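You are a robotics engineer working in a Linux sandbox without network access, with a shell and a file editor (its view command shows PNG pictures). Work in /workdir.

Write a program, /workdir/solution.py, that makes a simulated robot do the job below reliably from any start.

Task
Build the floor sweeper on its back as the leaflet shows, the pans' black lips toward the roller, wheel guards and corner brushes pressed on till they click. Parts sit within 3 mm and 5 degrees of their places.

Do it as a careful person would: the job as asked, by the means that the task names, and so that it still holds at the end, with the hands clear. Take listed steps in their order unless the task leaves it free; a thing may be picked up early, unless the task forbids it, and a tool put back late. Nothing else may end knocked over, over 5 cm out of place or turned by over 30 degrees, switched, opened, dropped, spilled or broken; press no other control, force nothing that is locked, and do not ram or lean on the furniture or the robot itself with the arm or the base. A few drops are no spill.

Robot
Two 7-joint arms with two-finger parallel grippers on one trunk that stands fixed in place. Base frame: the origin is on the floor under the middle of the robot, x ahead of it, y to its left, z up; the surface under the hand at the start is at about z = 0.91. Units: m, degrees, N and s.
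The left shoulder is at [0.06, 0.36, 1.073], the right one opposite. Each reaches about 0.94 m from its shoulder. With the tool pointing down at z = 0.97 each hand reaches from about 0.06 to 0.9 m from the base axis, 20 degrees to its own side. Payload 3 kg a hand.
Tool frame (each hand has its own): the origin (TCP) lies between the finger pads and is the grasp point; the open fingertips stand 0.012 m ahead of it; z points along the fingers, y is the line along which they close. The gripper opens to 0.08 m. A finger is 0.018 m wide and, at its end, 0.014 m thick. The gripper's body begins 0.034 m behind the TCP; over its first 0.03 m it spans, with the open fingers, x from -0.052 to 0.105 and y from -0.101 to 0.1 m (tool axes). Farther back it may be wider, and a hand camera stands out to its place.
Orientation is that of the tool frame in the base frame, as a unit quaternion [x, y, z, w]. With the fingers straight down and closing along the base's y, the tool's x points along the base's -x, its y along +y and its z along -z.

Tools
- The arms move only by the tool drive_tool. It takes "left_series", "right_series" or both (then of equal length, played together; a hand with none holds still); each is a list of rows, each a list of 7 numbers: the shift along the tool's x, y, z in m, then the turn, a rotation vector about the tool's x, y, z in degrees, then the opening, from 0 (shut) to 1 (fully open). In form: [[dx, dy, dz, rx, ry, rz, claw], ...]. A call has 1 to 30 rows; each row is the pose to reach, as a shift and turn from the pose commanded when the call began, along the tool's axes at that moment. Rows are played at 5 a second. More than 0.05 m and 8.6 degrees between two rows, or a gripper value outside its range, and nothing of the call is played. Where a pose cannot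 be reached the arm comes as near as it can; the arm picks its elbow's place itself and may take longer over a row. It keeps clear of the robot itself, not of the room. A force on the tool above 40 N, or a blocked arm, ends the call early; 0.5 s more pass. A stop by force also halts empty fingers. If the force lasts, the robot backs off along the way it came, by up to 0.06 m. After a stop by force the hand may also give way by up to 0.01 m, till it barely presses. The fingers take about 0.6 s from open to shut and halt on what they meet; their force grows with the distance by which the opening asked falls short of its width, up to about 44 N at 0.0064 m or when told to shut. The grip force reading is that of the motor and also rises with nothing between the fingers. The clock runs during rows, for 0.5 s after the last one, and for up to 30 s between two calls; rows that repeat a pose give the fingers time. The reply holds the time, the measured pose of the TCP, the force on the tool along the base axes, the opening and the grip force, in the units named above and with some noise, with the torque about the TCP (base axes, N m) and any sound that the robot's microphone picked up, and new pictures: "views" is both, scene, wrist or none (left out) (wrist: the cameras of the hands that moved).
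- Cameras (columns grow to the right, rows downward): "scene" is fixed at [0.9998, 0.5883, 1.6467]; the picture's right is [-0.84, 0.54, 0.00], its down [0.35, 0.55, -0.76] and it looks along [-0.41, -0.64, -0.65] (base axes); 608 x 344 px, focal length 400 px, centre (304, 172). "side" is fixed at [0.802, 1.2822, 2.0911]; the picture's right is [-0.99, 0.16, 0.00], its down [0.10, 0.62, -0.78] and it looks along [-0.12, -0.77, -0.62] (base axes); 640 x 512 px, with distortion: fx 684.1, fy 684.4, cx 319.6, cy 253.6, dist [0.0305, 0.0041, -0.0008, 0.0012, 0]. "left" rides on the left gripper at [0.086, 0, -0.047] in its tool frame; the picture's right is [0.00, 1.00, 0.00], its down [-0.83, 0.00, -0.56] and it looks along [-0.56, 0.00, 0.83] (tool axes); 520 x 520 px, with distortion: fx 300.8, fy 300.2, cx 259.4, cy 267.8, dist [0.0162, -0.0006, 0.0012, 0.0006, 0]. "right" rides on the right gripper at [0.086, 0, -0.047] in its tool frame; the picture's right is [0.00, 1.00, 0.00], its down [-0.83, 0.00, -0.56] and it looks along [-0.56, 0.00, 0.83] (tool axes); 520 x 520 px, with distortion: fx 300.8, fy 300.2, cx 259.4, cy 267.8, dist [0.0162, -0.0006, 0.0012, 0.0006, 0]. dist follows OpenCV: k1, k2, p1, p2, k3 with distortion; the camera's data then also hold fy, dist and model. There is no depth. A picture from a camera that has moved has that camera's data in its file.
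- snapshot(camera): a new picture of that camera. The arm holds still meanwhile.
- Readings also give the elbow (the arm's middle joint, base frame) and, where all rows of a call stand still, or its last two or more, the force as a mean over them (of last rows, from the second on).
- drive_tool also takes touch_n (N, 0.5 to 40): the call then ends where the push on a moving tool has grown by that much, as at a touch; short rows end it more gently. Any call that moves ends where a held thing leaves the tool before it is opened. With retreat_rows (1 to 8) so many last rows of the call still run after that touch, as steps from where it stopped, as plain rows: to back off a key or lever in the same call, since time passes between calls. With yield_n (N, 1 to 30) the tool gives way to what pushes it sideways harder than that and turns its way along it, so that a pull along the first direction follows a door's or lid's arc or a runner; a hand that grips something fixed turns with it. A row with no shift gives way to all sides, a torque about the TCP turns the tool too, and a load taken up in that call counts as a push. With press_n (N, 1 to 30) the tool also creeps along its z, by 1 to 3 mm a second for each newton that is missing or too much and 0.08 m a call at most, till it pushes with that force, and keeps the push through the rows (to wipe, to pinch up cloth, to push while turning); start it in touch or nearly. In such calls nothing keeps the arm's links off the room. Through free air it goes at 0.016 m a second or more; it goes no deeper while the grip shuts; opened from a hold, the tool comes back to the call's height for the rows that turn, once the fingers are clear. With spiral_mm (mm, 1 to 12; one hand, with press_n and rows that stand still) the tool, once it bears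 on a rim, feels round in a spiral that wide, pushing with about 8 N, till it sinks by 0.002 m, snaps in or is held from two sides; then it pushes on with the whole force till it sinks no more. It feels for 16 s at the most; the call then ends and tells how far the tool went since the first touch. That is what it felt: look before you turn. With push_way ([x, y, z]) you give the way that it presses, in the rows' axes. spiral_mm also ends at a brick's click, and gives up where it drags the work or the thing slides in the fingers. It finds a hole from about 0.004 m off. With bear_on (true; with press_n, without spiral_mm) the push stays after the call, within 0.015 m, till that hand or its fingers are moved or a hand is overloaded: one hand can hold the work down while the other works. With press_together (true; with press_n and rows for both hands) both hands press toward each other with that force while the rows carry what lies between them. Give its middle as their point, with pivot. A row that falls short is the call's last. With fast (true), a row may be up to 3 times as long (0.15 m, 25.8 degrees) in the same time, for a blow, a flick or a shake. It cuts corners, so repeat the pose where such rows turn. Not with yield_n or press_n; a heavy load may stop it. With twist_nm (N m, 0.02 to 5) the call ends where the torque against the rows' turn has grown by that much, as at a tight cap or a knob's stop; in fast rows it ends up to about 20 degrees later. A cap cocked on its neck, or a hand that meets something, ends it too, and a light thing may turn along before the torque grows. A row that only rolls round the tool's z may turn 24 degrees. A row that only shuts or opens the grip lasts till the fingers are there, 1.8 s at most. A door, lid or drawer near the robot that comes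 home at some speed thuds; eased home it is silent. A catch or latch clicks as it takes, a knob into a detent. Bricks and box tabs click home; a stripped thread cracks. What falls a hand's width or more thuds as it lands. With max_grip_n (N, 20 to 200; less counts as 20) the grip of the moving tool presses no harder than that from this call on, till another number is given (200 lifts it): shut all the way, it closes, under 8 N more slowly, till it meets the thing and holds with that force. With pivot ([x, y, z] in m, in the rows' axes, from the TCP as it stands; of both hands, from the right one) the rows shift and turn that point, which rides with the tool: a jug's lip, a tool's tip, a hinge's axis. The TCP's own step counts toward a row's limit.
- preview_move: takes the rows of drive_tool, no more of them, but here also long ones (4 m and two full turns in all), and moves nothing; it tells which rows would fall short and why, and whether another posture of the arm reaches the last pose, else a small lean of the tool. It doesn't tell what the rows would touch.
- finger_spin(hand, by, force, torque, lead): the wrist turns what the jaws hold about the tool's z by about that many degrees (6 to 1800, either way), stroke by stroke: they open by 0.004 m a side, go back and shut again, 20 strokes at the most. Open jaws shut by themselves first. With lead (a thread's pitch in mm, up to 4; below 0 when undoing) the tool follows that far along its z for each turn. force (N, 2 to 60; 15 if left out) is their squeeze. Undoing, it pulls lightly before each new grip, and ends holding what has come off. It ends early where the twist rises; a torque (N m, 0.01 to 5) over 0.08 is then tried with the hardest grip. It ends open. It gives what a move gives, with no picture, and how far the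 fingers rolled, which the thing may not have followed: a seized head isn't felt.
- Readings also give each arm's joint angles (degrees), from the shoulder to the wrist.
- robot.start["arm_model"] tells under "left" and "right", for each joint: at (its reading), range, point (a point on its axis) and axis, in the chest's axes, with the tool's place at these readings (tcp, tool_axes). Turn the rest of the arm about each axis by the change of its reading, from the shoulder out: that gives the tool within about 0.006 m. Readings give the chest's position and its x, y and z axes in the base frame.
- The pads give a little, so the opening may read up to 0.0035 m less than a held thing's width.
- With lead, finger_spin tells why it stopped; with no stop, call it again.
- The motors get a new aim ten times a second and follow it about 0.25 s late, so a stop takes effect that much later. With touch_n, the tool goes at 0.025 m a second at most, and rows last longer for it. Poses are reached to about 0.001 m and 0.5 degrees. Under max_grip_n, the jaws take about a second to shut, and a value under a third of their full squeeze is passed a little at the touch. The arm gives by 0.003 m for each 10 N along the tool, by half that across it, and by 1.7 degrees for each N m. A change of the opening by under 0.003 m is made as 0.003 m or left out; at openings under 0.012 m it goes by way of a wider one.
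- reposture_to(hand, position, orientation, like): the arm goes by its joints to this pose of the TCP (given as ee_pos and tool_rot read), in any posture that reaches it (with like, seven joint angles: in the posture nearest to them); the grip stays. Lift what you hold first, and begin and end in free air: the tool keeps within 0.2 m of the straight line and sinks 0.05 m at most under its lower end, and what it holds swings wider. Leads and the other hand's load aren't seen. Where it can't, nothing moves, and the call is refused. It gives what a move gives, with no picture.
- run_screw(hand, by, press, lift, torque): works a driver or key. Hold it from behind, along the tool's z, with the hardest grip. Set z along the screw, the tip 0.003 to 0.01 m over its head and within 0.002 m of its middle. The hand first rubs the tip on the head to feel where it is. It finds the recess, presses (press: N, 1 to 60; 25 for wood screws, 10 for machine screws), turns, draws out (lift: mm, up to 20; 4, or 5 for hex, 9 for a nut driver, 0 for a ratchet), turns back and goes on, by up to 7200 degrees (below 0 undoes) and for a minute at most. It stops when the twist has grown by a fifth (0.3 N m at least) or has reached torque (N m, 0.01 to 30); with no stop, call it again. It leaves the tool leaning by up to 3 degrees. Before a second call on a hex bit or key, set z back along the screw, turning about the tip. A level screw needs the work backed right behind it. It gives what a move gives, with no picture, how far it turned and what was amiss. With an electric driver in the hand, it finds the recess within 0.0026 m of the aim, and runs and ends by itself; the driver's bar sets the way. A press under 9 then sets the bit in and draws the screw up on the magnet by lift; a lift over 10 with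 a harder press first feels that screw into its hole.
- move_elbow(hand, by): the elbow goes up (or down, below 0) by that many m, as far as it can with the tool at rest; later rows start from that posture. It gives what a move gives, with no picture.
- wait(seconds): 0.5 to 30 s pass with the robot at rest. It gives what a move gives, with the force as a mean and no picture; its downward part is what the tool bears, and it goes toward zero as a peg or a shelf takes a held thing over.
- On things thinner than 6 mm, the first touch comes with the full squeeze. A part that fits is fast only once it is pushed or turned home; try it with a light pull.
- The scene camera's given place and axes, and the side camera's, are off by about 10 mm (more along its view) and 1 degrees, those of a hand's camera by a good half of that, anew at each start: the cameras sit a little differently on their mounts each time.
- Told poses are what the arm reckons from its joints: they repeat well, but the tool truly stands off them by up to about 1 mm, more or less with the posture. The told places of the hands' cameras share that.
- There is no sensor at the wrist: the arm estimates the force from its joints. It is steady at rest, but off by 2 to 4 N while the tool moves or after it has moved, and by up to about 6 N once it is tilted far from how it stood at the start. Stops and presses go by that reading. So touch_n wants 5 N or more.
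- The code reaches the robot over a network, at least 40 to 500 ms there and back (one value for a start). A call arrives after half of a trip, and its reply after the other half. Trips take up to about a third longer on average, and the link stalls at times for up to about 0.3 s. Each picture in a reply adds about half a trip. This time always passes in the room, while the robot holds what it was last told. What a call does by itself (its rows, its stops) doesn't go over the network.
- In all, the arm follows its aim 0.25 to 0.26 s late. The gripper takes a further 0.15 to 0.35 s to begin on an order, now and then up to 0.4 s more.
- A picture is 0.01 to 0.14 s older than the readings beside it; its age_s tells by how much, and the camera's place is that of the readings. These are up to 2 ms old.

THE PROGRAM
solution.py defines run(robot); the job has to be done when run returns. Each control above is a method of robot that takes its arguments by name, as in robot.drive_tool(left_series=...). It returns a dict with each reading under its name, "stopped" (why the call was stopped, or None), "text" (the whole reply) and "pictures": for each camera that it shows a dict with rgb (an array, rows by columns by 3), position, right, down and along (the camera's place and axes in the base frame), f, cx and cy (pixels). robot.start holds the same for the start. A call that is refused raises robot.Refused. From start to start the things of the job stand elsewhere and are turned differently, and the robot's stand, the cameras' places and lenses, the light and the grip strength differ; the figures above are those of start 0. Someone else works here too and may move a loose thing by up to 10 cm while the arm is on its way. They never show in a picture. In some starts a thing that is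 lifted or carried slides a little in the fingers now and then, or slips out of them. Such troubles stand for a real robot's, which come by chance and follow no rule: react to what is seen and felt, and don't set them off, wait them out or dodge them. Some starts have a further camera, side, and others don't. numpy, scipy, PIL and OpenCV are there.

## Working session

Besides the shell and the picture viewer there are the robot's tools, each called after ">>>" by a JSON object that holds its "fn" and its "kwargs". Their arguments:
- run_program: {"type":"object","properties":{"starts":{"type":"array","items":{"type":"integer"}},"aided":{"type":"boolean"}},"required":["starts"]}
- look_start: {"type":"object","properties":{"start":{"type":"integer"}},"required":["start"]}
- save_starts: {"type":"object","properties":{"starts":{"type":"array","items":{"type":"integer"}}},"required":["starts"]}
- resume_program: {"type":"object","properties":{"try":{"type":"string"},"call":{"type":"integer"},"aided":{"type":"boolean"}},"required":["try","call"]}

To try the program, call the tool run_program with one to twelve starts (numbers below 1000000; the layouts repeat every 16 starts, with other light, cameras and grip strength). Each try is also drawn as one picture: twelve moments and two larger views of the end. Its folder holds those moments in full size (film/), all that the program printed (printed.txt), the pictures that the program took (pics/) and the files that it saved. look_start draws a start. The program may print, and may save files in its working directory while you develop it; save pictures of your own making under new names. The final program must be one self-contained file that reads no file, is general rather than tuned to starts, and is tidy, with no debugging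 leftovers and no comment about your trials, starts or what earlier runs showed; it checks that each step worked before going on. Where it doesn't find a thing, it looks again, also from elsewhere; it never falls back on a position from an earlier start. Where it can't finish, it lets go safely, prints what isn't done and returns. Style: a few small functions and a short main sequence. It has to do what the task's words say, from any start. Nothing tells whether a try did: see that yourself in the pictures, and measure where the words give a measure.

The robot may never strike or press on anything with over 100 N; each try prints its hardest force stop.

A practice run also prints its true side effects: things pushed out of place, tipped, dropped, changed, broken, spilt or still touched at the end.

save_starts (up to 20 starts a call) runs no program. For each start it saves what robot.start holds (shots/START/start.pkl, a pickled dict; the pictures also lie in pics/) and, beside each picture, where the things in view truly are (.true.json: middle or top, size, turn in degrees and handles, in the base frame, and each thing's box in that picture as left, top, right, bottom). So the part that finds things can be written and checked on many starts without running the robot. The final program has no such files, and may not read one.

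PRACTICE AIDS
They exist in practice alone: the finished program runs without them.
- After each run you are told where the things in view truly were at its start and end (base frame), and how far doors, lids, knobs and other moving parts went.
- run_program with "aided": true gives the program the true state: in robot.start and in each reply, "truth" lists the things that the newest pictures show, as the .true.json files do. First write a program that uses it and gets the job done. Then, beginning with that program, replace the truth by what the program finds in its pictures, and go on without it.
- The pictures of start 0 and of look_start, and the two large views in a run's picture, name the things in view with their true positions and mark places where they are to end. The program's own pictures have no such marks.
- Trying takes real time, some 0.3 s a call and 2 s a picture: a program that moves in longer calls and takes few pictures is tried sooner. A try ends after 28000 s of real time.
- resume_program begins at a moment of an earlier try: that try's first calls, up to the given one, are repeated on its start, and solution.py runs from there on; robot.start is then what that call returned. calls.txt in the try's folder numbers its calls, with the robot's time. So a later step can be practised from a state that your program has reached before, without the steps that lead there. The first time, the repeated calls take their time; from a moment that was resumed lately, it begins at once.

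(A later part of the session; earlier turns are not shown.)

```bash
cd /workdir && ls -la . src x && wc -l src/*.py && cat build.sh ed.py && cat src/a_geom.py
```

```text
.:
total 312
drwxr-xr-x 10 agent agent  4096 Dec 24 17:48 .
drwxr-xr-x 22 root  root   4096 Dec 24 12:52 ..
drwxr-xr-x  2 agent agent  4096 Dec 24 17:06 __pycache__
-rw-r--r--  1 agent agent   658 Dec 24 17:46 a.txt
-rw-r--r--  1 agent agent  8420 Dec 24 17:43 a_old.py
-rw-r--r--  1 agent agent   656 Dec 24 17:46 b.txt
-rw-r--r--  1 agent agent 11335 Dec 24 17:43 b_old.py
-rw-r--r--  1 agent agent  1392 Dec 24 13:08 ba0.py
-rwxr-xr-x  1 agent agent   178 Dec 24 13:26 build.sh
-rw-r--r--  1 agent agent  2194 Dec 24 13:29 cal.py
-rw-r--r--  1 agent agent  1131 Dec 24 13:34 cch.py
-rw-r--r--  1 agent agent   176 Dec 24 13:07 d005.npy
-rw-r--r--  1 agent agent  2184 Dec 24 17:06 dev.py
-rw-r--r--  1 agent agent   522 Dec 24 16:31 ds.py
-rw-r--r--  1 agent agent   421 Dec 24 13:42 ed.py
-rw-r--r--  1 agent agent   655 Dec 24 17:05 ev.py
-rw-r--r--  1 agent agent  7874 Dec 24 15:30 g_old.py
-rw-r--r--  1 agent agent  1324 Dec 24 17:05 lg.py
-rw-r--r--  1 agent agent  2016 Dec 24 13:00 lib0.py
-rw-r--r--  1 agent agent   762 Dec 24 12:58 mont.py
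drwxr-xr-x  2 agent agent  4096 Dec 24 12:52 pics
drwxr-xr-x 26 agent agent  4096 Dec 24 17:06 runs
-rw-r--r--  1 agent agent   538 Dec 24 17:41 sh2.py
drwxr-xr-x 18 agent agent  4096 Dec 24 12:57 shots
-rw-r--r--  1 agent agent   413 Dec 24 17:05 show.py
-rw-r--r--  1 agent agent 71593 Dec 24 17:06 solution.py
drwxr-xr-x  2 agent agent  4096 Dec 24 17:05 src
drwxr-xr-x  3 agent agent  4096 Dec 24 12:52 start0
-rw-r--r--  1 agent agent  1018 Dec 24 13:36 t1.py
-rw-r--r--  1 agent agent  1020 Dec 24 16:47 t10.py
-rw-r--r--  1 agent agent  1065 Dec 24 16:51 t11.py
-rw-r--r--  1 agent agent  1223 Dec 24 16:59 t12.py
-rw-r--r--  1 agent agent  2638 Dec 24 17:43 t13.py
-rw-r--r--  1 agent agent   697 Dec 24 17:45 t14.py
-rw-r--r--  1 agent agent  1431 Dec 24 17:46 t15.py
-rw-r--r--  1 agent agent   564 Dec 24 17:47 t16.py
-rw-r--r--  1 agent agent  1125 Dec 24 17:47 t17.py
-rw-r--r--  1 agent agent  1194 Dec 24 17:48 t18.py
-rw-r--r--  1 agent agent   588 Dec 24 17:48 t19.py
-rw-r--r--  1 agent agent   320 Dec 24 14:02 t2.py
-rw-r--r--  1 agent agent  1912 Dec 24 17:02 t3.py
-rw-r--r--  1 agent agent   997 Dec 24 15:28 t4.py
-rw-r--r--  1 agent agent   793 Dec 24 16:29 t5.py
-rw-r--r--  1 agent agent  1021 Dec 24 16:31 t6.py
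-rw-r--r--  1 agent agent  1375 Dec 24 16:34 t7.py
-rw-r--r--  1 agent agent  1715 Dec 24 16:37 t8.py
-rw-r--r--  1 agent agent  1177 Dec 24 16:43 t9.py
-rw-r--r--  1 agent agent  3435 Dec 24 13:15 tl.py
-rw-r--r--  1 agent agent  1582 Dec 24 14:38 tu1.py
-rw-r--r--  1 agent agent  2504 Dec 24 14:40 tu2.py
-rw-r--r--  1 agent agent  1335 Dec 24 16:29 tu3.py
-rw-r--r--  1 agent agent   934 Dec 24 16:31 tune.py
drwxr-xr-x  2 agent agent  4096 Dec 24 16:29 v
drwxr-xr-x  2 agent agent  4096 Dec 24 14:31 x
-rw-r--r--  1 agent agent   264 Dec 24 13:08 x005.npy
-rw-r--r--  1 agent agent   618 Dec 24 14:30 zoom.py

src:
total 92
drwxr-xr-x  2 agent agent  4096 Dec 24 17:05 .
drwxr-xr-x 10 agent agent  4096 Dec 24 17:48 ..
-rw-r--r--  1 agent agent  8461 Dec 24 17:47 a_geom.py
-rw-r--r--  1 agent agent 11629 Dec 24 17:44 b_vision.py
-rw-r--r--  1 agent agent  6786 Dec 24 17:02 c_search.py
-rw-r--r--  1 agent agent  6404 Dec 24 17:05 d_arm.py
-rw-r--r--  1 agent agent  8307 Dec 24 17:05 e_plan.py
-rw-r--r--  1 agent agent 12615 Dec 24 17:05 f_bench.py
-rw-r--r--  1 agent agent 14413 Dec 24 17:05 g_work.py

x:
total 28
drwxr-xr-x  2 agent agent 4096 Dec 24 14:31 .
drwxr-xr-x 10 agent agent 4096 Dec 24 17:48 ..
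-rw-r--r--  1 agent agent 3313 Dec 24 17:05 debug.py
-rw-r--r--  1 agent agent  659 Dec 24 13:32 hand.py
-rw-r--r--  1 agent agent  993 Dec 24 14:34 prec.py
-rw-r--r--  1 agent agent 2474 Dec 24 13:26 survey.py
-rw-r--r--  1 agent agent 1767 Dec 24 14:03 touch.py
  203 src/a_geom.py
  203 src/b_vision.py
  114 src/c_search.py
  138 src/d_arm.py
  170 src/e_plan.py
  258 src/f_bench.py
  316 src/g_work.py
 1402 total
#!/bin/bash
# build.sh [extra files]: joins the modules into solution.py
cd /workdir; cat src/[a-y]_*.py "$@" > solution.py; python3 -m py_compile solution.py; wc -l solution.py
def sub(f,a,b):
    f=f if '/' in f else [g for g in __import__('glob').glob('/workdir/src/'+f+'_*.py')][0]
    s=open(f).read(); assert s.count(a)==1,(f,s.count(a),a); open(f,'w').write(s.replace(a,b))
def cut(f,a,b,new):
    f=f if '/' in f else [g for g in __import__('glob').glob('/workdir/src/'+f+'_*.py')][0]
    s=open(f).read(); i=s.index(a); j=s.index(b,i+1) if b else len(s); open(f,'w').write(s[:i]+new+s[j:])
"""Builds the floor sweeper: comb, roller, pans, wheels, wheel guards and corner brushes.

Poses are 4 x 4 matrices in the base frame. Shapes are written in mm, all else is in m.
Parts are found by their colours and then measured by fitting their shapes to the edges
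that a hand camera sees: on the counter, again in the fingers, and at last in their places.
"""
import functools
import itertools
from collections import namedtuple
from dataclasses import dataclass

import cv2
import numpy as np
from scipy.ndimage import uniform_filter1d
from scipy.optimize import least_squares, linear_sum_assignment
from scipy.spatial import ConvexHull
from scipy.spatial.transform import Rotation

MM = 0.001
COUNTER_Z = 0.91


# ---------------------------------------------------------------- poses

def shift(x=0.0, y=0.0, z=0.0):
    pose = np.eye(4)
    pose[:3, 3] = x, y, z
    return pose


def turn(x=0.0, y=0.0, z=0.0):
    """The turn by a rotation vector in degrees."""
    pose = np.eye(4)
    pose[:3, :3] = cv2.Rodrigues(np.radians([x, y, z]))[0]
    return pose


def from_steps(steps):
    """The pose for a shift in m and a rotation vector in degrees."""
    return shift(*steps[:3]) @ turn(*steps[3:])


def to_steps(pose):
    return np.r_[pose[:3, 3], Rotation.from_matrix(pose[:3, :3]).as_rotvec(degrees=True)]


def inverse(pose):
    return np.linalg.inv(pose)


def moved(pose, points):
    return np.asarray(points) @ pose[:3, :3].T + pose[:3, 3]


def at(pose):
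    return pose[:3, 3]


def heading(vector):
    return np.degrees(np.arctan2(vector[1], vector[0]))


def apart(a, b):
    return np.linalg.norm(at(a) - at(b))


def unit(vectors):
    return vectors / np.maximum(np.linalg.norm(vectors, axis=-1, keepdims=True), 1e-12)


def first(entry):
    return entry[0]


def ramp(values, low, high):
    return np.clip((values - low) / (high - low), 0, 1)


# ---------------------------------------------------------------- shapes

class Solid:
    """A convex piece of one material, with points along its edges."""

    def __init__(self, corners_mm, material):
        self.material = material
        self.corners = np.array(corners_mm, float) * MM
        hull = ConvexHull(self.corners)
        self.planes = np.unique(hull.equations.round(6), axis=0)
        self.middle = self.corners.mean(0)
        self.radius = np.linalg.norm(self.corners - self.middle, axis=1).max()
        self.edges = np.vstack([self._edge_points(hull, a, b) for a in range(len(hull.simplices))
                                for b in hull.neighbors[a] if a < b
                                and hull.equations[a, :3] @ hull.equations[b, :3] < 0.9999])

    def _edge_points(self, hull, a, b):
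        """Rows of: point, direction of the edge, and the normals of its two faces."""
        start, end = self.corners[np.intersect1d(hull.simplices[a], hull.simplices[b])]
        count = int(np.clip(np.linalg.norm(end - start) / (2.5 * MM), 1, 40))
        points = start + np.outer((np.arange(count) + 0.5) / count, end - start)
        rest = np.r_[unit(end - start), hull.equations[a, :3], hull.equations[b, :3]]
        return np.c_[points, np.tile(rest, (count, 1))]

    def entry(self, eye, rays):
        """How far along each unit ray the solid begins; infinite where the ray misses it."""
        reach = np.full(len(rays), np.inf)
        way = self.middle - eye
        near = way @ way - (rays @ way) ** 2 < self.radius ** 2
        if near.any():
            slope = rays[near] @ self.planes[:, :3].T
            meet = -(self.planes[:, :3] @ eye + self.planes[:, 3]) / np.where(slope == 0, 1e-12, slope)
            enters = np.where(slope < 0, meet, -np.inf).max(1)
            leaves = np.where(slope >= 0, meet, np.inf).min(1)
            reach[near] = np.where((enters < leaves) & (enters > 0), enters, np.inf)
        return reach

    def top(self, pose, x, y):
        """The highest z of the solid, set at a pose, over places x, y; minus infinity beside it."""
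        a, b, c, d = (self.planes @ inverse(pose)).T
        z = -(np.multiply.outer(x, a) + np.multiply.outer(y, b) + d) / np.where(abs(c) < 1e-6, 1e-6, c)
        upper = z[..., c > -1e-6].min(-1)
        return np.where(upper >= z[..., c <= -1e-6].max(-1), upper, -np.inf)


def box(x, y, z, material):
    """A box; a single number for a side stands for that far either way."""
    spans = [(-span, span) if np.isscalar(span) else span for span in (x, y, z)]
    return Solid(list(itertools.product(*spans)), material)


def lathe(axis, rings, material, middle=(0, 0, 0), sides=32):
    """A round piece about the axis 0, 1 or 2, from rings of (place along it, radius)."""
    angles = np.linspace(0, 2 * np.pi, sides, endpoint=False)
    corners = [(radius * np.cos(a), radius * np.sin(a), place) for place, radius in rings for a in angles]
    return Solid(np.roll(corners, axis + 1, axis=1) + middle, material)


def mirrored(solids, axis):
    """The solids, and their mirror images across the axis."""
    flip = np.where(np.arange(3) == axis, -1, 1)
    return solids + [Solid(solid.corners / MM * flip, solid.material) for solid in solids]


def pin(x, y, foot):
    """A polished pin, whose side mirrors the red round it."""
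    return [lathe(2, [(foot, 3.9), (foot + 8, 3.9)], "red", (x, y, 0), 12),
            lathe(2, [(foot + 8, 4), (foot + 9.4, 3)], "pin", (x, y, 0), 16)]


def housing_shape():
    quarter = [box((86, 90), (4.5, 53.5), (28, 40), "red"), box((86, 90), (62.5, 88), (28, 40), "red"),
               box((121, 125), (62.5, 88), (28, 40), "red"), box((62, 86), (7, 9), (4, 9), "red"),
               box((93, 117), (92, 115), (29, 32), "red"),
               lathe(2, [(29, 12), (32, 12)], "red", (105, 115, 0), 24), *pin(105, 115, 32)]
    side = [box((86, 90), 88, (4, 28), "red"), box((121, 125), 88, (4, 28), "red"),
            box((121, 125), 53.5, (28, 40), "red"), box((96, 121), 10, (4, 40), "red"), *pin(105.5, 0, 40)]
    end = [box(125, (88, 92), (4, 40), "red"), box(86, (26, 29), (4, 13), "red"),
           box(119, (92, 96), (11, 24), "plain")]
    return [box(125, 92, (0, 4), "red"), *mirrored(mirrored(quarter, 1) + side, 0), *mirrored(end, 1)]


def guard_shape():
    return [*mirrored([box((10, 23.5), 92, (0, 4), "black")], 0), *mirrored([box(10, (83, 92), (0, 4), "black")], 1),
            box(10, 33.3, (0, 4), "black"), box(14, 16.5, (4, 14), "black")]


def pan_shape():
    return [box(85, 28.5, (34, 36), "grey"), *mirrored([box((83, 85), 28.5, (0, 34), "grey")], 0),
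            box(83, (26.5, 28.5), (0, 34), "grey"), box(83, (-24, 26.5), (0, 2), "plain"),
            box(21, 3.5, (36, 47.5), "grey"), box(77.5, (-28.6, -21.5), (33.9, 36.2), "black")]


def wheel_shape():
    return [lathe(1, [(-7, 22.5), (-5.5, 24), (5.5, 24), (7, 22.5)], "tyre"),
            lathe(1, [(-7.1, 18), (7.1, 18)], "hub"),
            lathe(1, [(-15, 4.5), (-12.5, 7), (12.5, 7), (15, 4.5)], "hub", sides=16),
            lathe(1, [(-19, 3.5), (19, 3.5)], "pin", sides=16)]


def roller_shape():
    end = [lathe(0, [(74, 10.5), (79, 10.5)], "wood", sides=24), lathe(0, [(79, 4), (92.5, 4)], "vague", sides=12),
           lathe(0, [(92.5, 3.9), (94, 3.9)], "steel", sides=64)]
    return [lathe(0, [(-76.5, 21), (76.5, 21)], "black"), *mirrored(end, 0)]


LEAFLET_LEAN = 0.5
SHAPES = {
    "housing": housing_shape(),
    "comb": [box(85, 6, (0, 4.5), "yellow"),
             Solid([(x, side * y, z) for x in (-83.7, 83.7) for y, z in ((6, 4.5), (3.8, 9)) for side in (1, -1)], "yellow")],
    "roller": roller_shape(),
    "cradle": [box(94, 26.5, (0, 5), "wood"), *mirrored([box((85, 92), 16, (5, 27), "wood"),
               *mirrored([box((85, 92), (4.5, 16), (27, 34), "wood")], 1)], 0)],
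    "pan": pan_shape(),
    "wheel": wheel_shape(),
    "rack": [box(145, 26, (0, 5), "wood"), *mirrored([box(140, (15.5, 21.5), (5, 28), "wood"), *mirrored(
        [box((42.5, 109.5), (15.5, 21.5), (28, 35), "wood"), box((118.5, 140), (15.5, 21.5), (28, 35), "wood")], 0),
        box(33.5, (15.5, 21.5), (28, 35), "wood")], 1)],
    "guard": guard_shape(),
    "brush": [lathe(2, [(0, 13), (9.5, 13)], "blue", sides=72), lathe(2, [(9.5, 11.2), (21, 18), (23, 9)], "bristle")],
    "leaflet": [Solid([(x, y, z) for x in (-224, 224) for y, z in ((0, 0), (270 * LEAFLET_LEAN, 270), (170, 0))], "plain"),
                box(600, (175, 300), (0, 500), "plain")],
    "bottle": [lathe(2, [(0, 40), (170, 40)], "plain", sides=12)],
}
```

```bash
cd /workdir && cat src/b_vision.py src/c_search.py
```

```text
# ---------------------------------------------------------------- pictures

# Mixes of red, green and blue that are higher on a material than beside it.
SIGNATURES = {"red": (1, -1, 0), "yellow": (0, 1, -1), "blue": (-1, 0, 1), "wood": (1, 0, -1),
              "black": (-0.33, -0.33, -0.33), "bristle": (-0.2, -0.2, -0.6)}
# The same for one material in front of another.
PAIR_SIGNATURES = {("pin", "red"): (-1, 1, 0), ("tyre", "red"): (-1, 1, 0), ("hub", "red"): (-1, 1, 0),
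                   ("steel", "red"): (-1, 1, 0), ("grey", "red"): (-1, 1, 0), ("black", "red"): (-1, 0.3, 0),
                   ("yellow", "red"): (-0.5, 1, -0.5), ("wood", "red"): (-0.6, 1, -0.2), ("bristle", "red"): (-1, 1, 0),
                   ("black", "wood"): (-1, 0, 0.3), ("bristle", "black"): (0.33, 0.33, 0.33),
                   ("tyre", "wood"): (-1, 0, 1), ("pin", "wood"): (-1, 0, 1), ("steel", "wood"): (-1, 0, 1),
                   ("hub", "tyre"): (1, 0, -0.5), ("tyre", "hub"): (-1, 0, 0.5), ("bristle", "blue"): (1, 0, -1),
                   ("grey", "black"): (0.33, 0.33, 0.33), ("tyre", "black"): (0.33, 0.33, 0.33)}
UNSURE = {"grey", "tyre", "hub", "steel"}

# Edges in a shape's own frame: points on them, their ways along and outward, and their signatures.
Outline = namedtuple("Outline", "points along outward signatures")
Fit = namedtuple("Fit", "pose score")


def camera_pose(picture):
    pose = shift(*picture["position"])
    pose[:3, :3] = Rotation.from_matrix(np.column_stack([picture[k] for k in ("right", "down", "along")])).as_matrix()
    return pose


def balanced(rgb):
    """The picture, scaled so that the counter is a neutral grey of about 1."""
    image = rgb.astype(np.float32)
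    pixels = image[::4, ::4].reshape(-1, 3)
    pixels = pixels[(np.ptp(pixels, axis=1) < 0.3 * pixels.max(1)) & (pixels.max(1) < 250)]
    bright = pixels[pixels.sum(1) >= np.percentile(pixels.sum(1), 70)]
    return image / np.median(bright, axis=0)


class View:
    """A picture with its camera. For a hand camera, tool is the hand's pose and blind what hides things."""

    def __init__(self, picture, camera, tool=None, blind=()):
        self.picture, self.camera, self.tool, self.blind = picture, camera, tool, list(blind)
        self.focal = np.array([picture["f"], picture.get("fy", picture["f"])])
        self.centre = np.array([picture["cx"], picture["cy"]])
        self.dist = np.array(picture.get("dist", np.zeros(5)))
        self.image = cv2.GaussianBlur(balanced(picture["rgb"]), (0, 0), 0.8)
        self.size = np.array(self.image.shape[1::-1])
        self.clues = {}

    def project(self, points):
        """The pixels of points, and which of them lie in the picture."""
        local = moved(inverse(self.camera), points)
        x, y = np.moveaxis(np.clip(local[..., :2] / np.maximum(local[..., 2:], 0.005), -3, 3), -1, 0)
        k1, k2, p1, p2, k3 = self.dist
        rr = x * x + y * y
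        bulge = 1 + rr * (k1 + rr * (k2 + rr * k3))
        pixels = self.centre + self.focal * np.stack([x * bulge + 2 * p1 * x * y + p2 * (rr + 2 * x * x),
                                                      y * bulge + 2 * p2 * x * y + p1 * (rr + 2 * y * y)], -1)
        return pixels, (local[..., 2] > 0.01) & (rr < 3) & ((pixels > 5) & (pixels < self.size - 6)).all(-1)


def sample(image, pixels):
    return cv2.remap(image, pixels.astype(np.float32), None, cv2.INTER_LINEAR, borderMode=cv2.BORDER_REPLICATE)


def first_hits(eye, points, things):
    """For rays from the eye through points: the distance and the material of what they meet first."""
    reach, material = np.full(len(points), np.inf), np.full(len(points), "", object)
    for solids, pose in things:
        local_eye, rays = moved(inverse(pose), eye), unit(points - eye) @ pose[:3, :3]
        for solid in solids:
            entry = solid.entry(local_eye, rays)
            material[entry < reach] = solid.material
            reach = np.minimum(reach, entry)
    return reach, material


def signature(front, behind):
    """The colour mix that falls across an edge, then 1 if it may as well rise; None if there is no edge."""
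    if (front, behind) in PAIR_SIGNATURES:
        return (*PAIR_SIGNATURES[front, behind], 0)
    if front in SIGNATURES and front != behind:
        return (*SIGNATURES[front], 0)
    if front in UNSURE:
        return 0.33, 0.33, 0.33, 1
    return None


def outline(view, solids, pose, others):
    """The edges of a shape that the view should show."""
    edges = np.vstack([solid.edges for solid in solids])
    front = np.repeat([solid.material for solid in solids], [len(solid.edges) for solid in solids])
    points, along, normal_a, normal_b = np.split(edges, 4, axis=1)
    sight = points - moved(inverse(pose), at(view.camera))
    faces_a, faces_b = (normal_a * sight).sum(1) < 0, (normal_b * sight).sum(1) < 0
    crease = faces_a & faces_b & (((normal_a * normal_b).sum(1) < 0.1) & (front == "grey"))
    keep = ((faces_a != faces_b) | crease) & view.project(moved(pose, points))[1]
    points, along, sight, front, crease = points[keep], along[keep], sight[keep], front[keep], crease[keep]
    outward = unit(np.cross(along, sight))
    outward *= np.sign((outward * (normal_a + normal_b)[keep]).sum(1))[:, None]
    distance = np.linalg.norm(sight, axis=1)
    beside = points + outward * (1.5 * distance / view.focal[0])[:, None]
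    reach, material = first_hits(at(view.camera), moved(pose, np.r_[points, beside]),
                                 [(solids, pose), *others, *view.blind])
    (reach_on, reach_beside), behind = np.split(reach, 2), material[len(points):]
    signatures = [signature(a, b) for a, b in zip(front, behind)]
    flush = (front == behind) & ~crease & (reach_beside < distance + 3 * MM)
    keep = (reach_on > distance - 0.7 * MM) & (reach_beside > distance - 4 * MM) & (behind != "vague") & ~flush
    keep &= np.array([s is not None for s in signatures], bool)
    return Outline(points[keep], along[keep], outward[keep], np.array([s for s, k in zip(signatures, keep) if k]).reshape(-1, 4))


def in_picture(view, edges, pose):
    """The pixels of edges at a pose, and the ways along them and out across them."""
    pixels, ahead, beside = (view.project(moved(pose, edges.points + way * 0.1 * MM))[0] for way in (0, edges.along, edges.outward))
    along = unit(ahead - pixels)
    across = along[:, ::-1] * [1, -1]
    return pixels, along, across * np.sign((across * (beside - pixels)).sum(1))[:, None]


def contrast(inner, outer, signatures):
    """How far the colour falls from inside an edge to outside it, in the way that is expected there."""
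    fall = ((inner - outer) * signatures[..., :3]).sum(-1)
    return np.where(signatures[..., 3] > 0, abs(fall), fall)


def differ(inner, outer, signatures):
    """How surely the broad colours on the two sides of edges differ as expected, and not by shading alone."""
    mix = signatures[..., :3] - signatures[..., :3].mean(-1, keepdims=True)
    a, b = ((colour * mix).sum(-1) / (colour.sum(-1) + 0.3) for colour in (inner, outer))
    hue = ramp((a - b + 0.015) / (np.maximum(abs(a), abs(b)) + 0.015), 0.3, 0.5)
    return hue * ramp(contrast(inner, outer, signatures) / (inner + outer + 0.3).mean(-1), 0, 0.02)


def share(found, edges):
    """The share of the edges that were found, where those along y weigh as much as all others."""
    weights = np.c_[edges.along[:, 1] ** 2, 1 - edges.along[:, 1] ** 2]
    return np.sqrt(((found @ weights + 0.15) / (weights.sum(0) + 0.5)).prod(-1))


def find_edges(view, edges, pose, window):
    """Looks across each expected edge: the pixel found, the way across it, and how clear it is."""
    pixels, along, across = in_picture(view, edges, pose)
    steps = np.arange(-window - 7, window + 8)
    line = pixels[:, None] + steps[None, :, None] * across[:, None]
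    colours = sum(sample(view.image, line + k * along[:, None]) for k in (-1.5, 0, 1.5)) / 3
    broad, signatures = uniform_filter1d(colours, 5, axis=1), edges.signatures[:, None]
    fall = contrast(colours[:, 5:-7], colours[:, 7:-5], signatures)
    clarity = fall[:, 1:-1] / (colours[:, 7:-7].mean(2) + 0.15)
    clarity = np.clip(clarity, 0, 0.4) * (fall[:, 1:-1] >= np.maximum(fall[:, :-2], fall[:, 2:]))
    real = differ(broad[:, 3:-11], broad[:, 11:-3], signatures)
    rows, best = np.arange(len(pixels)), (real * np.sqrt(clarity) * np.exp(-(steps[7:-7] / (window + 1)) ** 2)).argmax(1)
    before, top, after = fall[rows, best], fall[rows, best + 1], fall[rows, best + 2]
    offset = best - window + np.clip(0.5 * (before - after) / np.minimum(before - 2 * top + after, -1e-6), -1, 1)
    return pixels + offset[:, None] * across, across, (real * ramp(clarity, 0.02, 0.08))[rows, best]


def fit(view, solids, guess, doubt, others=(), windows=(12, 8, 5, 3, 2)):
    """Fits a shape to the view's edges. Doubt is the guess's, in mm and degrees along its own axes."""
    pose, doubt = guess, np.r_[np.array(doubt[:3]) * MM, doubt[3:]]
    for window in windows:
        edges = outline(view, solids, pose, others)
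        if len(edges.points) < 8:
            return Fit(guess, 0.0)
        found, across, clarity = find_edges(view, edges, pose, window)
        for scale in (window, window / 2, window / 4, window / 4):
            relative = inverse(view.camera) @ pose
            local = moved(relative, edges.points)
            miss = ((found - view.project(moved(pose, edges.points))[0]) * across).sum(1)
            pull = np.c_[across, -(across * local[:, :2]).sum(1) / local[:, 2]] * view.focal[0] / local[:, 2:]
            pull = pull @ relative[:3, :3]
            slopes = np.c_[pull, np.radians(np.cross(edges.points, pull))]
            weight = clarity / (1 + (miss / scale) ** 2) ** 2 / (1 + scale)
            normal = slopes.T @ (slopes * weight[:, None]) + np.diag(doubt ** -2)
            back = to_steps(inverse(pose) @ guess) / doubt ** 2
            pose = pose @ from_steps(np.linalg.solve(normal, slopes.T @ (weight * miss) + back))
    return Fit(pose, share(clarity * (abs(miss) < 1.5), edges))


def grid(x=(0,), y=(0,), z=(0,), roll=(0,), pitch=(0,), yaw=(0,)):
    """All poses that these shifts in mm and turns in degrees combine to."""
    steps = np.array(list(itertools.product(x, y, z, roll, pitch, yaw)), float)
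    poses = np.tile(np.eye(4), (len(steps), 1, 1))
    poses[:, :3, :3], poses[:, :3, 3] = Rotation.from_rotvec(steps[:, 3:], degrees=True).as_matrix(), steps[:, :3] * MM
    return poses


def hunt(view, solids, guess, trials, doubt, others=(), count=3):
    """Fits a shape from a guess, and from those trial poses round it at which the view shows most of its edges."""
    fits, edges = [fit(view, solids, guess, doubt, others, (8, 5, 3, 2))], outline(view, solids, guess, others)
    if len(edges.points) < 8:
        return fits[0]
    edges = Outline(*(rows[::len(rows) // 150 + 1] for rows in edges))
    across = in_picture(view, edges, guess)[2]
    pixels, inside = view.project(edges.points @ trials[:, :3, :3].swapaxes(1, 2) + trials[:, None, :3, 3])
    inner, outer = (sample(view.image, pixels + side * across) for side in (-3, 3))
    clarity = ramp(contrast(inner, outer, edges.signatures) / (inner + outer + 0.3).mean(2), 0.015, 0.06)
    merits = share(inside * clarity * differ(inner, outer, edges.signatures), edges)
    for _ in range(count):
        best = merits.argmax()
        fits.append(fit(view, solids, trials[best], doubt, others, (6, 4, 3, 2)))
        merits[(((pixels - pixels[best]) * across).sum(2) ** 2).mean(1) < 16] = 0
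    return max(fits, key=lambda found: found.score)


# ---------------------------------------------------------------- finding things

# A mark: a clue shows at this height on these patches (x, y, length, width) and not on those; in mm.
Mark = namedtuple("Mark", "clue height on off")


def rim(length, width, gap=3, band=6):
    """Four patches round a rectangle."""
    return [*[(0, s * (width + band + 2 * gap) / 2, length, band) for s in (1, -1)],
            *[(s * (length + band + 2 * gap) / 2, 0, band, width) for s in (1, -1)]]


def corners_of(x, y, length, width):
    return [(a * x, b * y, length, width) for a in (1, -1) for b in (1, -1)]


MARKS = {
    "bottle": [Mark("green", 20, [(0, 0, 50, 50)], []), Mark("green", 100, [(0, 0, 50, 50)], [])],
    "housing": [Mark("red", 30, [(0, 0, 250, 184)], rim(250, 184, 8, 25)),
                Mark("red", 33, corners_of(105, 112, 22, 26), corners_of(60, 120, 40, 20) + corners_of(150, 80, 24, 40))],
    "comb": [Mark("yellow", 6, [(0, 0, 168, 10)], rim(170, 12, 4, 8))],
    "roller": [Mark("dark", 30, [(0, 0, 156, 38)], rim(160, 50, 8, 10))],
    "rack": [Mark("wood", 25, [(0, 19, 280, 8), (0, -19, 280, 8)], rim(290, 56, 10, 10))],
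    "cradle": [Mark("wood", 8, [(87, 0, 14, 52), (-87, 0, 14, 52), (0, 24, 160, 6), (0, -24, 160, 6)], rim(188, 54, 8, 10)),
               Mark("dark", 30, [(0, 0, 156, 38)], rim(160, 50, 8, 10))],
    "guard": [Mark("dark", 3, [(17, 0, 10, 180), (-17, 0, 10, 180), (0, 0, 24, 60)], rim(47, 184)),
              Mark("dark", 3, [(0, 0, 44, 60), (0, 88, 44, 6), (0, -88, 44, 6)], [(0, 58, 14, 42), (0, -58, 14, 42)])],
    "pan": [Mark("dark", 36, [(0, 0, 154, 4)], [(0, 13, 160, 10), (0, -13, 160, 10), (88, 0, 10, 14), (-88, 0, 10, 14)])],
    "brush": [Mark("blue", 6, [(0, 0, 26, 26)], rim(34, 34, 4, 6)), Mark("tuft", 22, [(0, 0, 26, 26)], rim(40, 40, 4, 6))],
}


def clues_in(view):
    """Maps from 0 to 1 of the colours that give parts away, and of where nothing hides the counter."""
    if not view.clues:
        red, green, blue = cv2.split(view.image)
        total = red + green + blue + 0.1
        warm = np.minimum(red - blue, green - blue) / total
        light = cv2.blur(cv2.dilate(cv2.blur(total, (5, 5)), np.ones((61, 61), np.uint8)), (61, 61))
        grey = 1 - ramp(np.ptp(view.image, axis=2) / (total + 0.3), 0.07, 0.14)
        rough = cv2.GaussianBlur(abs(total - cv2.GaussianBlur(total, (0, 0), 2)), (0, 0), 3) / light
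        clear = np.ones(total.shape, np.float32)
        for solids, pose in view.blind:
            for solid in solids:
                hull = cv2.convexHull(view.project(moved(pose, solid.corners))[0].astype(np.int32))
                cv2.fillConvexPoly(clear, hull, 0)
        detail = (cv2.GaussianBlur(total, (0, 0), 1.5) - cv2.GaussianBlur(total, (0, 0), 5)) / light
        view.clues = {"detail": np.clip(detail, -0.05, 0.05) * clear,
                      "green": ramp((green - np.maximum(red, blue)) / total, 0.05, 0.12),
                      "red": ramp(np.minimum(red - green, red - 2 * green + blue) / total, 0.02, 0.08),
                      "yellow": ramp(warm, 0.15, 0.23),
                      "wood": ramp(warm, 0.035, 0.07) * ramp((red - green) / total, 0.01, 0.04) * (warm < 0.22),
                      "blue": ramp((blue - red) / total, 0.06, 0.14),
                      "dark": (1 - ramp(total / light, 0.3, 0.55)) * grey,
                      "tuft": ramp(1 - total / light, 0.15, 0.35) * ramp(rough, 0.004, 0.015),
                      "clear": clear}
    return view.clues


def clue_map(views, clue, points):
    """A clue at points in the room, as the mean over the views that show them; near views count more."""
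    total, weights = 0.0, 1e-9
    for view in views:
        pixels, inside = view.project(points)
        weight = inside * sample(clues_in(view)["clear"], pixels) / ((points - at(view.camera)) ** 2).sum(-1) ** 2
        total, weights = total + weight * sample(clues_in(view)[clue], pixels), weights + weight
    return (total / weights).astype(np.float32)


def stencil(patches, yaw, cell):
    """A kernel that takes the mean over turned patches."""
    half = int(max((np.hypot(abs(x) + a / 2, abs(y) + b / 2) for x, y, a, b in patches), default=0) * MM / cell) + 1
    kernel = np.zeros((2 * half + 1, 2 * half + 1), np.uint8)
    for x, y, length, width in patches:
        corners = [(x + a * length / 2, y + b * width / 2, 0) for a, b in ((1, 1), (1, -1), (-1, -1), (-1, 1))]
        pixels = moved(turn(z=yaw), corners)[:, :2] * MM / cell + half
        cv2.fillConvexPoly(kernel, (pixels * 16).round().astype(np.int32), 1, shift=4)
    return kernel.astype(np.float32) / max(kernel.sum(), 1)


def search(views, marks, frame, size, yaws, count, cell=2.5 * MM):
    """The likeliest places of a thing on the counter round a frame, best first, as (merit, pose)."""
    xs, ys = (np.arange(-half, half, cell) for half in size)
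    ground = np.stack([*np.meshgrid(xs, ys), np.zeros((len(ys), len(xs)))], -1)
    maps = {key: clue_map(views, key[0], moved(frame, ground + (0, 0, key[1] * MM))) for key in {m[:2] for m in marks}}
    merits = np.ones((len(yaws), len(ys), len(xs)), np.float32)
    for merit, yaw in zip(merits, yaws):
        for mark in marks:
            on, off = (cv2.filter2D(maps[mark[:2]], -1, stencil(patches, yaw, cell), borderType=cv2.BORDER_CONSTANT)
                       for patches in (mark.on, mark.off))
            merit *= np.maximum(on - off, 0) ** (1 / len(marks))
    found, best = [], merits.max(0)
    for _ in range(count):
        row, column = np.unravel_index(best.argmax(), best.shape)
        yaw = yaws[merits[:, row, column].argmax()]
        found.append((best[row, column], frame @ shift(xs[column], ys[row]) @ turn(z=yaw)))
        cv2.circle(best, (int(column), int(row)), int(0.025 / cell), 0, -1)
    return found


def find_leaflet(views, housing, cell=5 * MM):
    """The leaflet leans behind the housing, on the plane where its print agrees between the views."""
    xs, heights = np.meshgrid(np.arange(-0.6, 0.6, cell), np.arange(0, 0.25, cell))
    sheet = np.stack([xs, heights * LEAFLET_LEAN, heights], -1)
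    columns, found = abs(np.subtract.outer(np.arange(-0.21, 0.2101, cell), (-0.136, 0, 0.136))).min(1) < 0.041, []
    for y, yaw in itertools.product(np.arange(0.13, 0.42, cell), range(-8, 9, 2)):
        foot = housing @ shift(y=y) @ turn(z=yaw)
        seen = [view.project(moved(foot, sheet)) for view in views]
        layers = np.array([sample(clues_in(view)["detail"], pixels) * inside for view, (pixels, inside) in zip(views, seen)])
        agreement = np.convolve((layers.sum(0) ** 2 - (layers ** 2).sum(0)).sum(0), columns, "same")
        found.append((agreement.max(), foot @ shift(x=xs[0, agreement.argmax()])))
    return max(found, key=first)[1]
```

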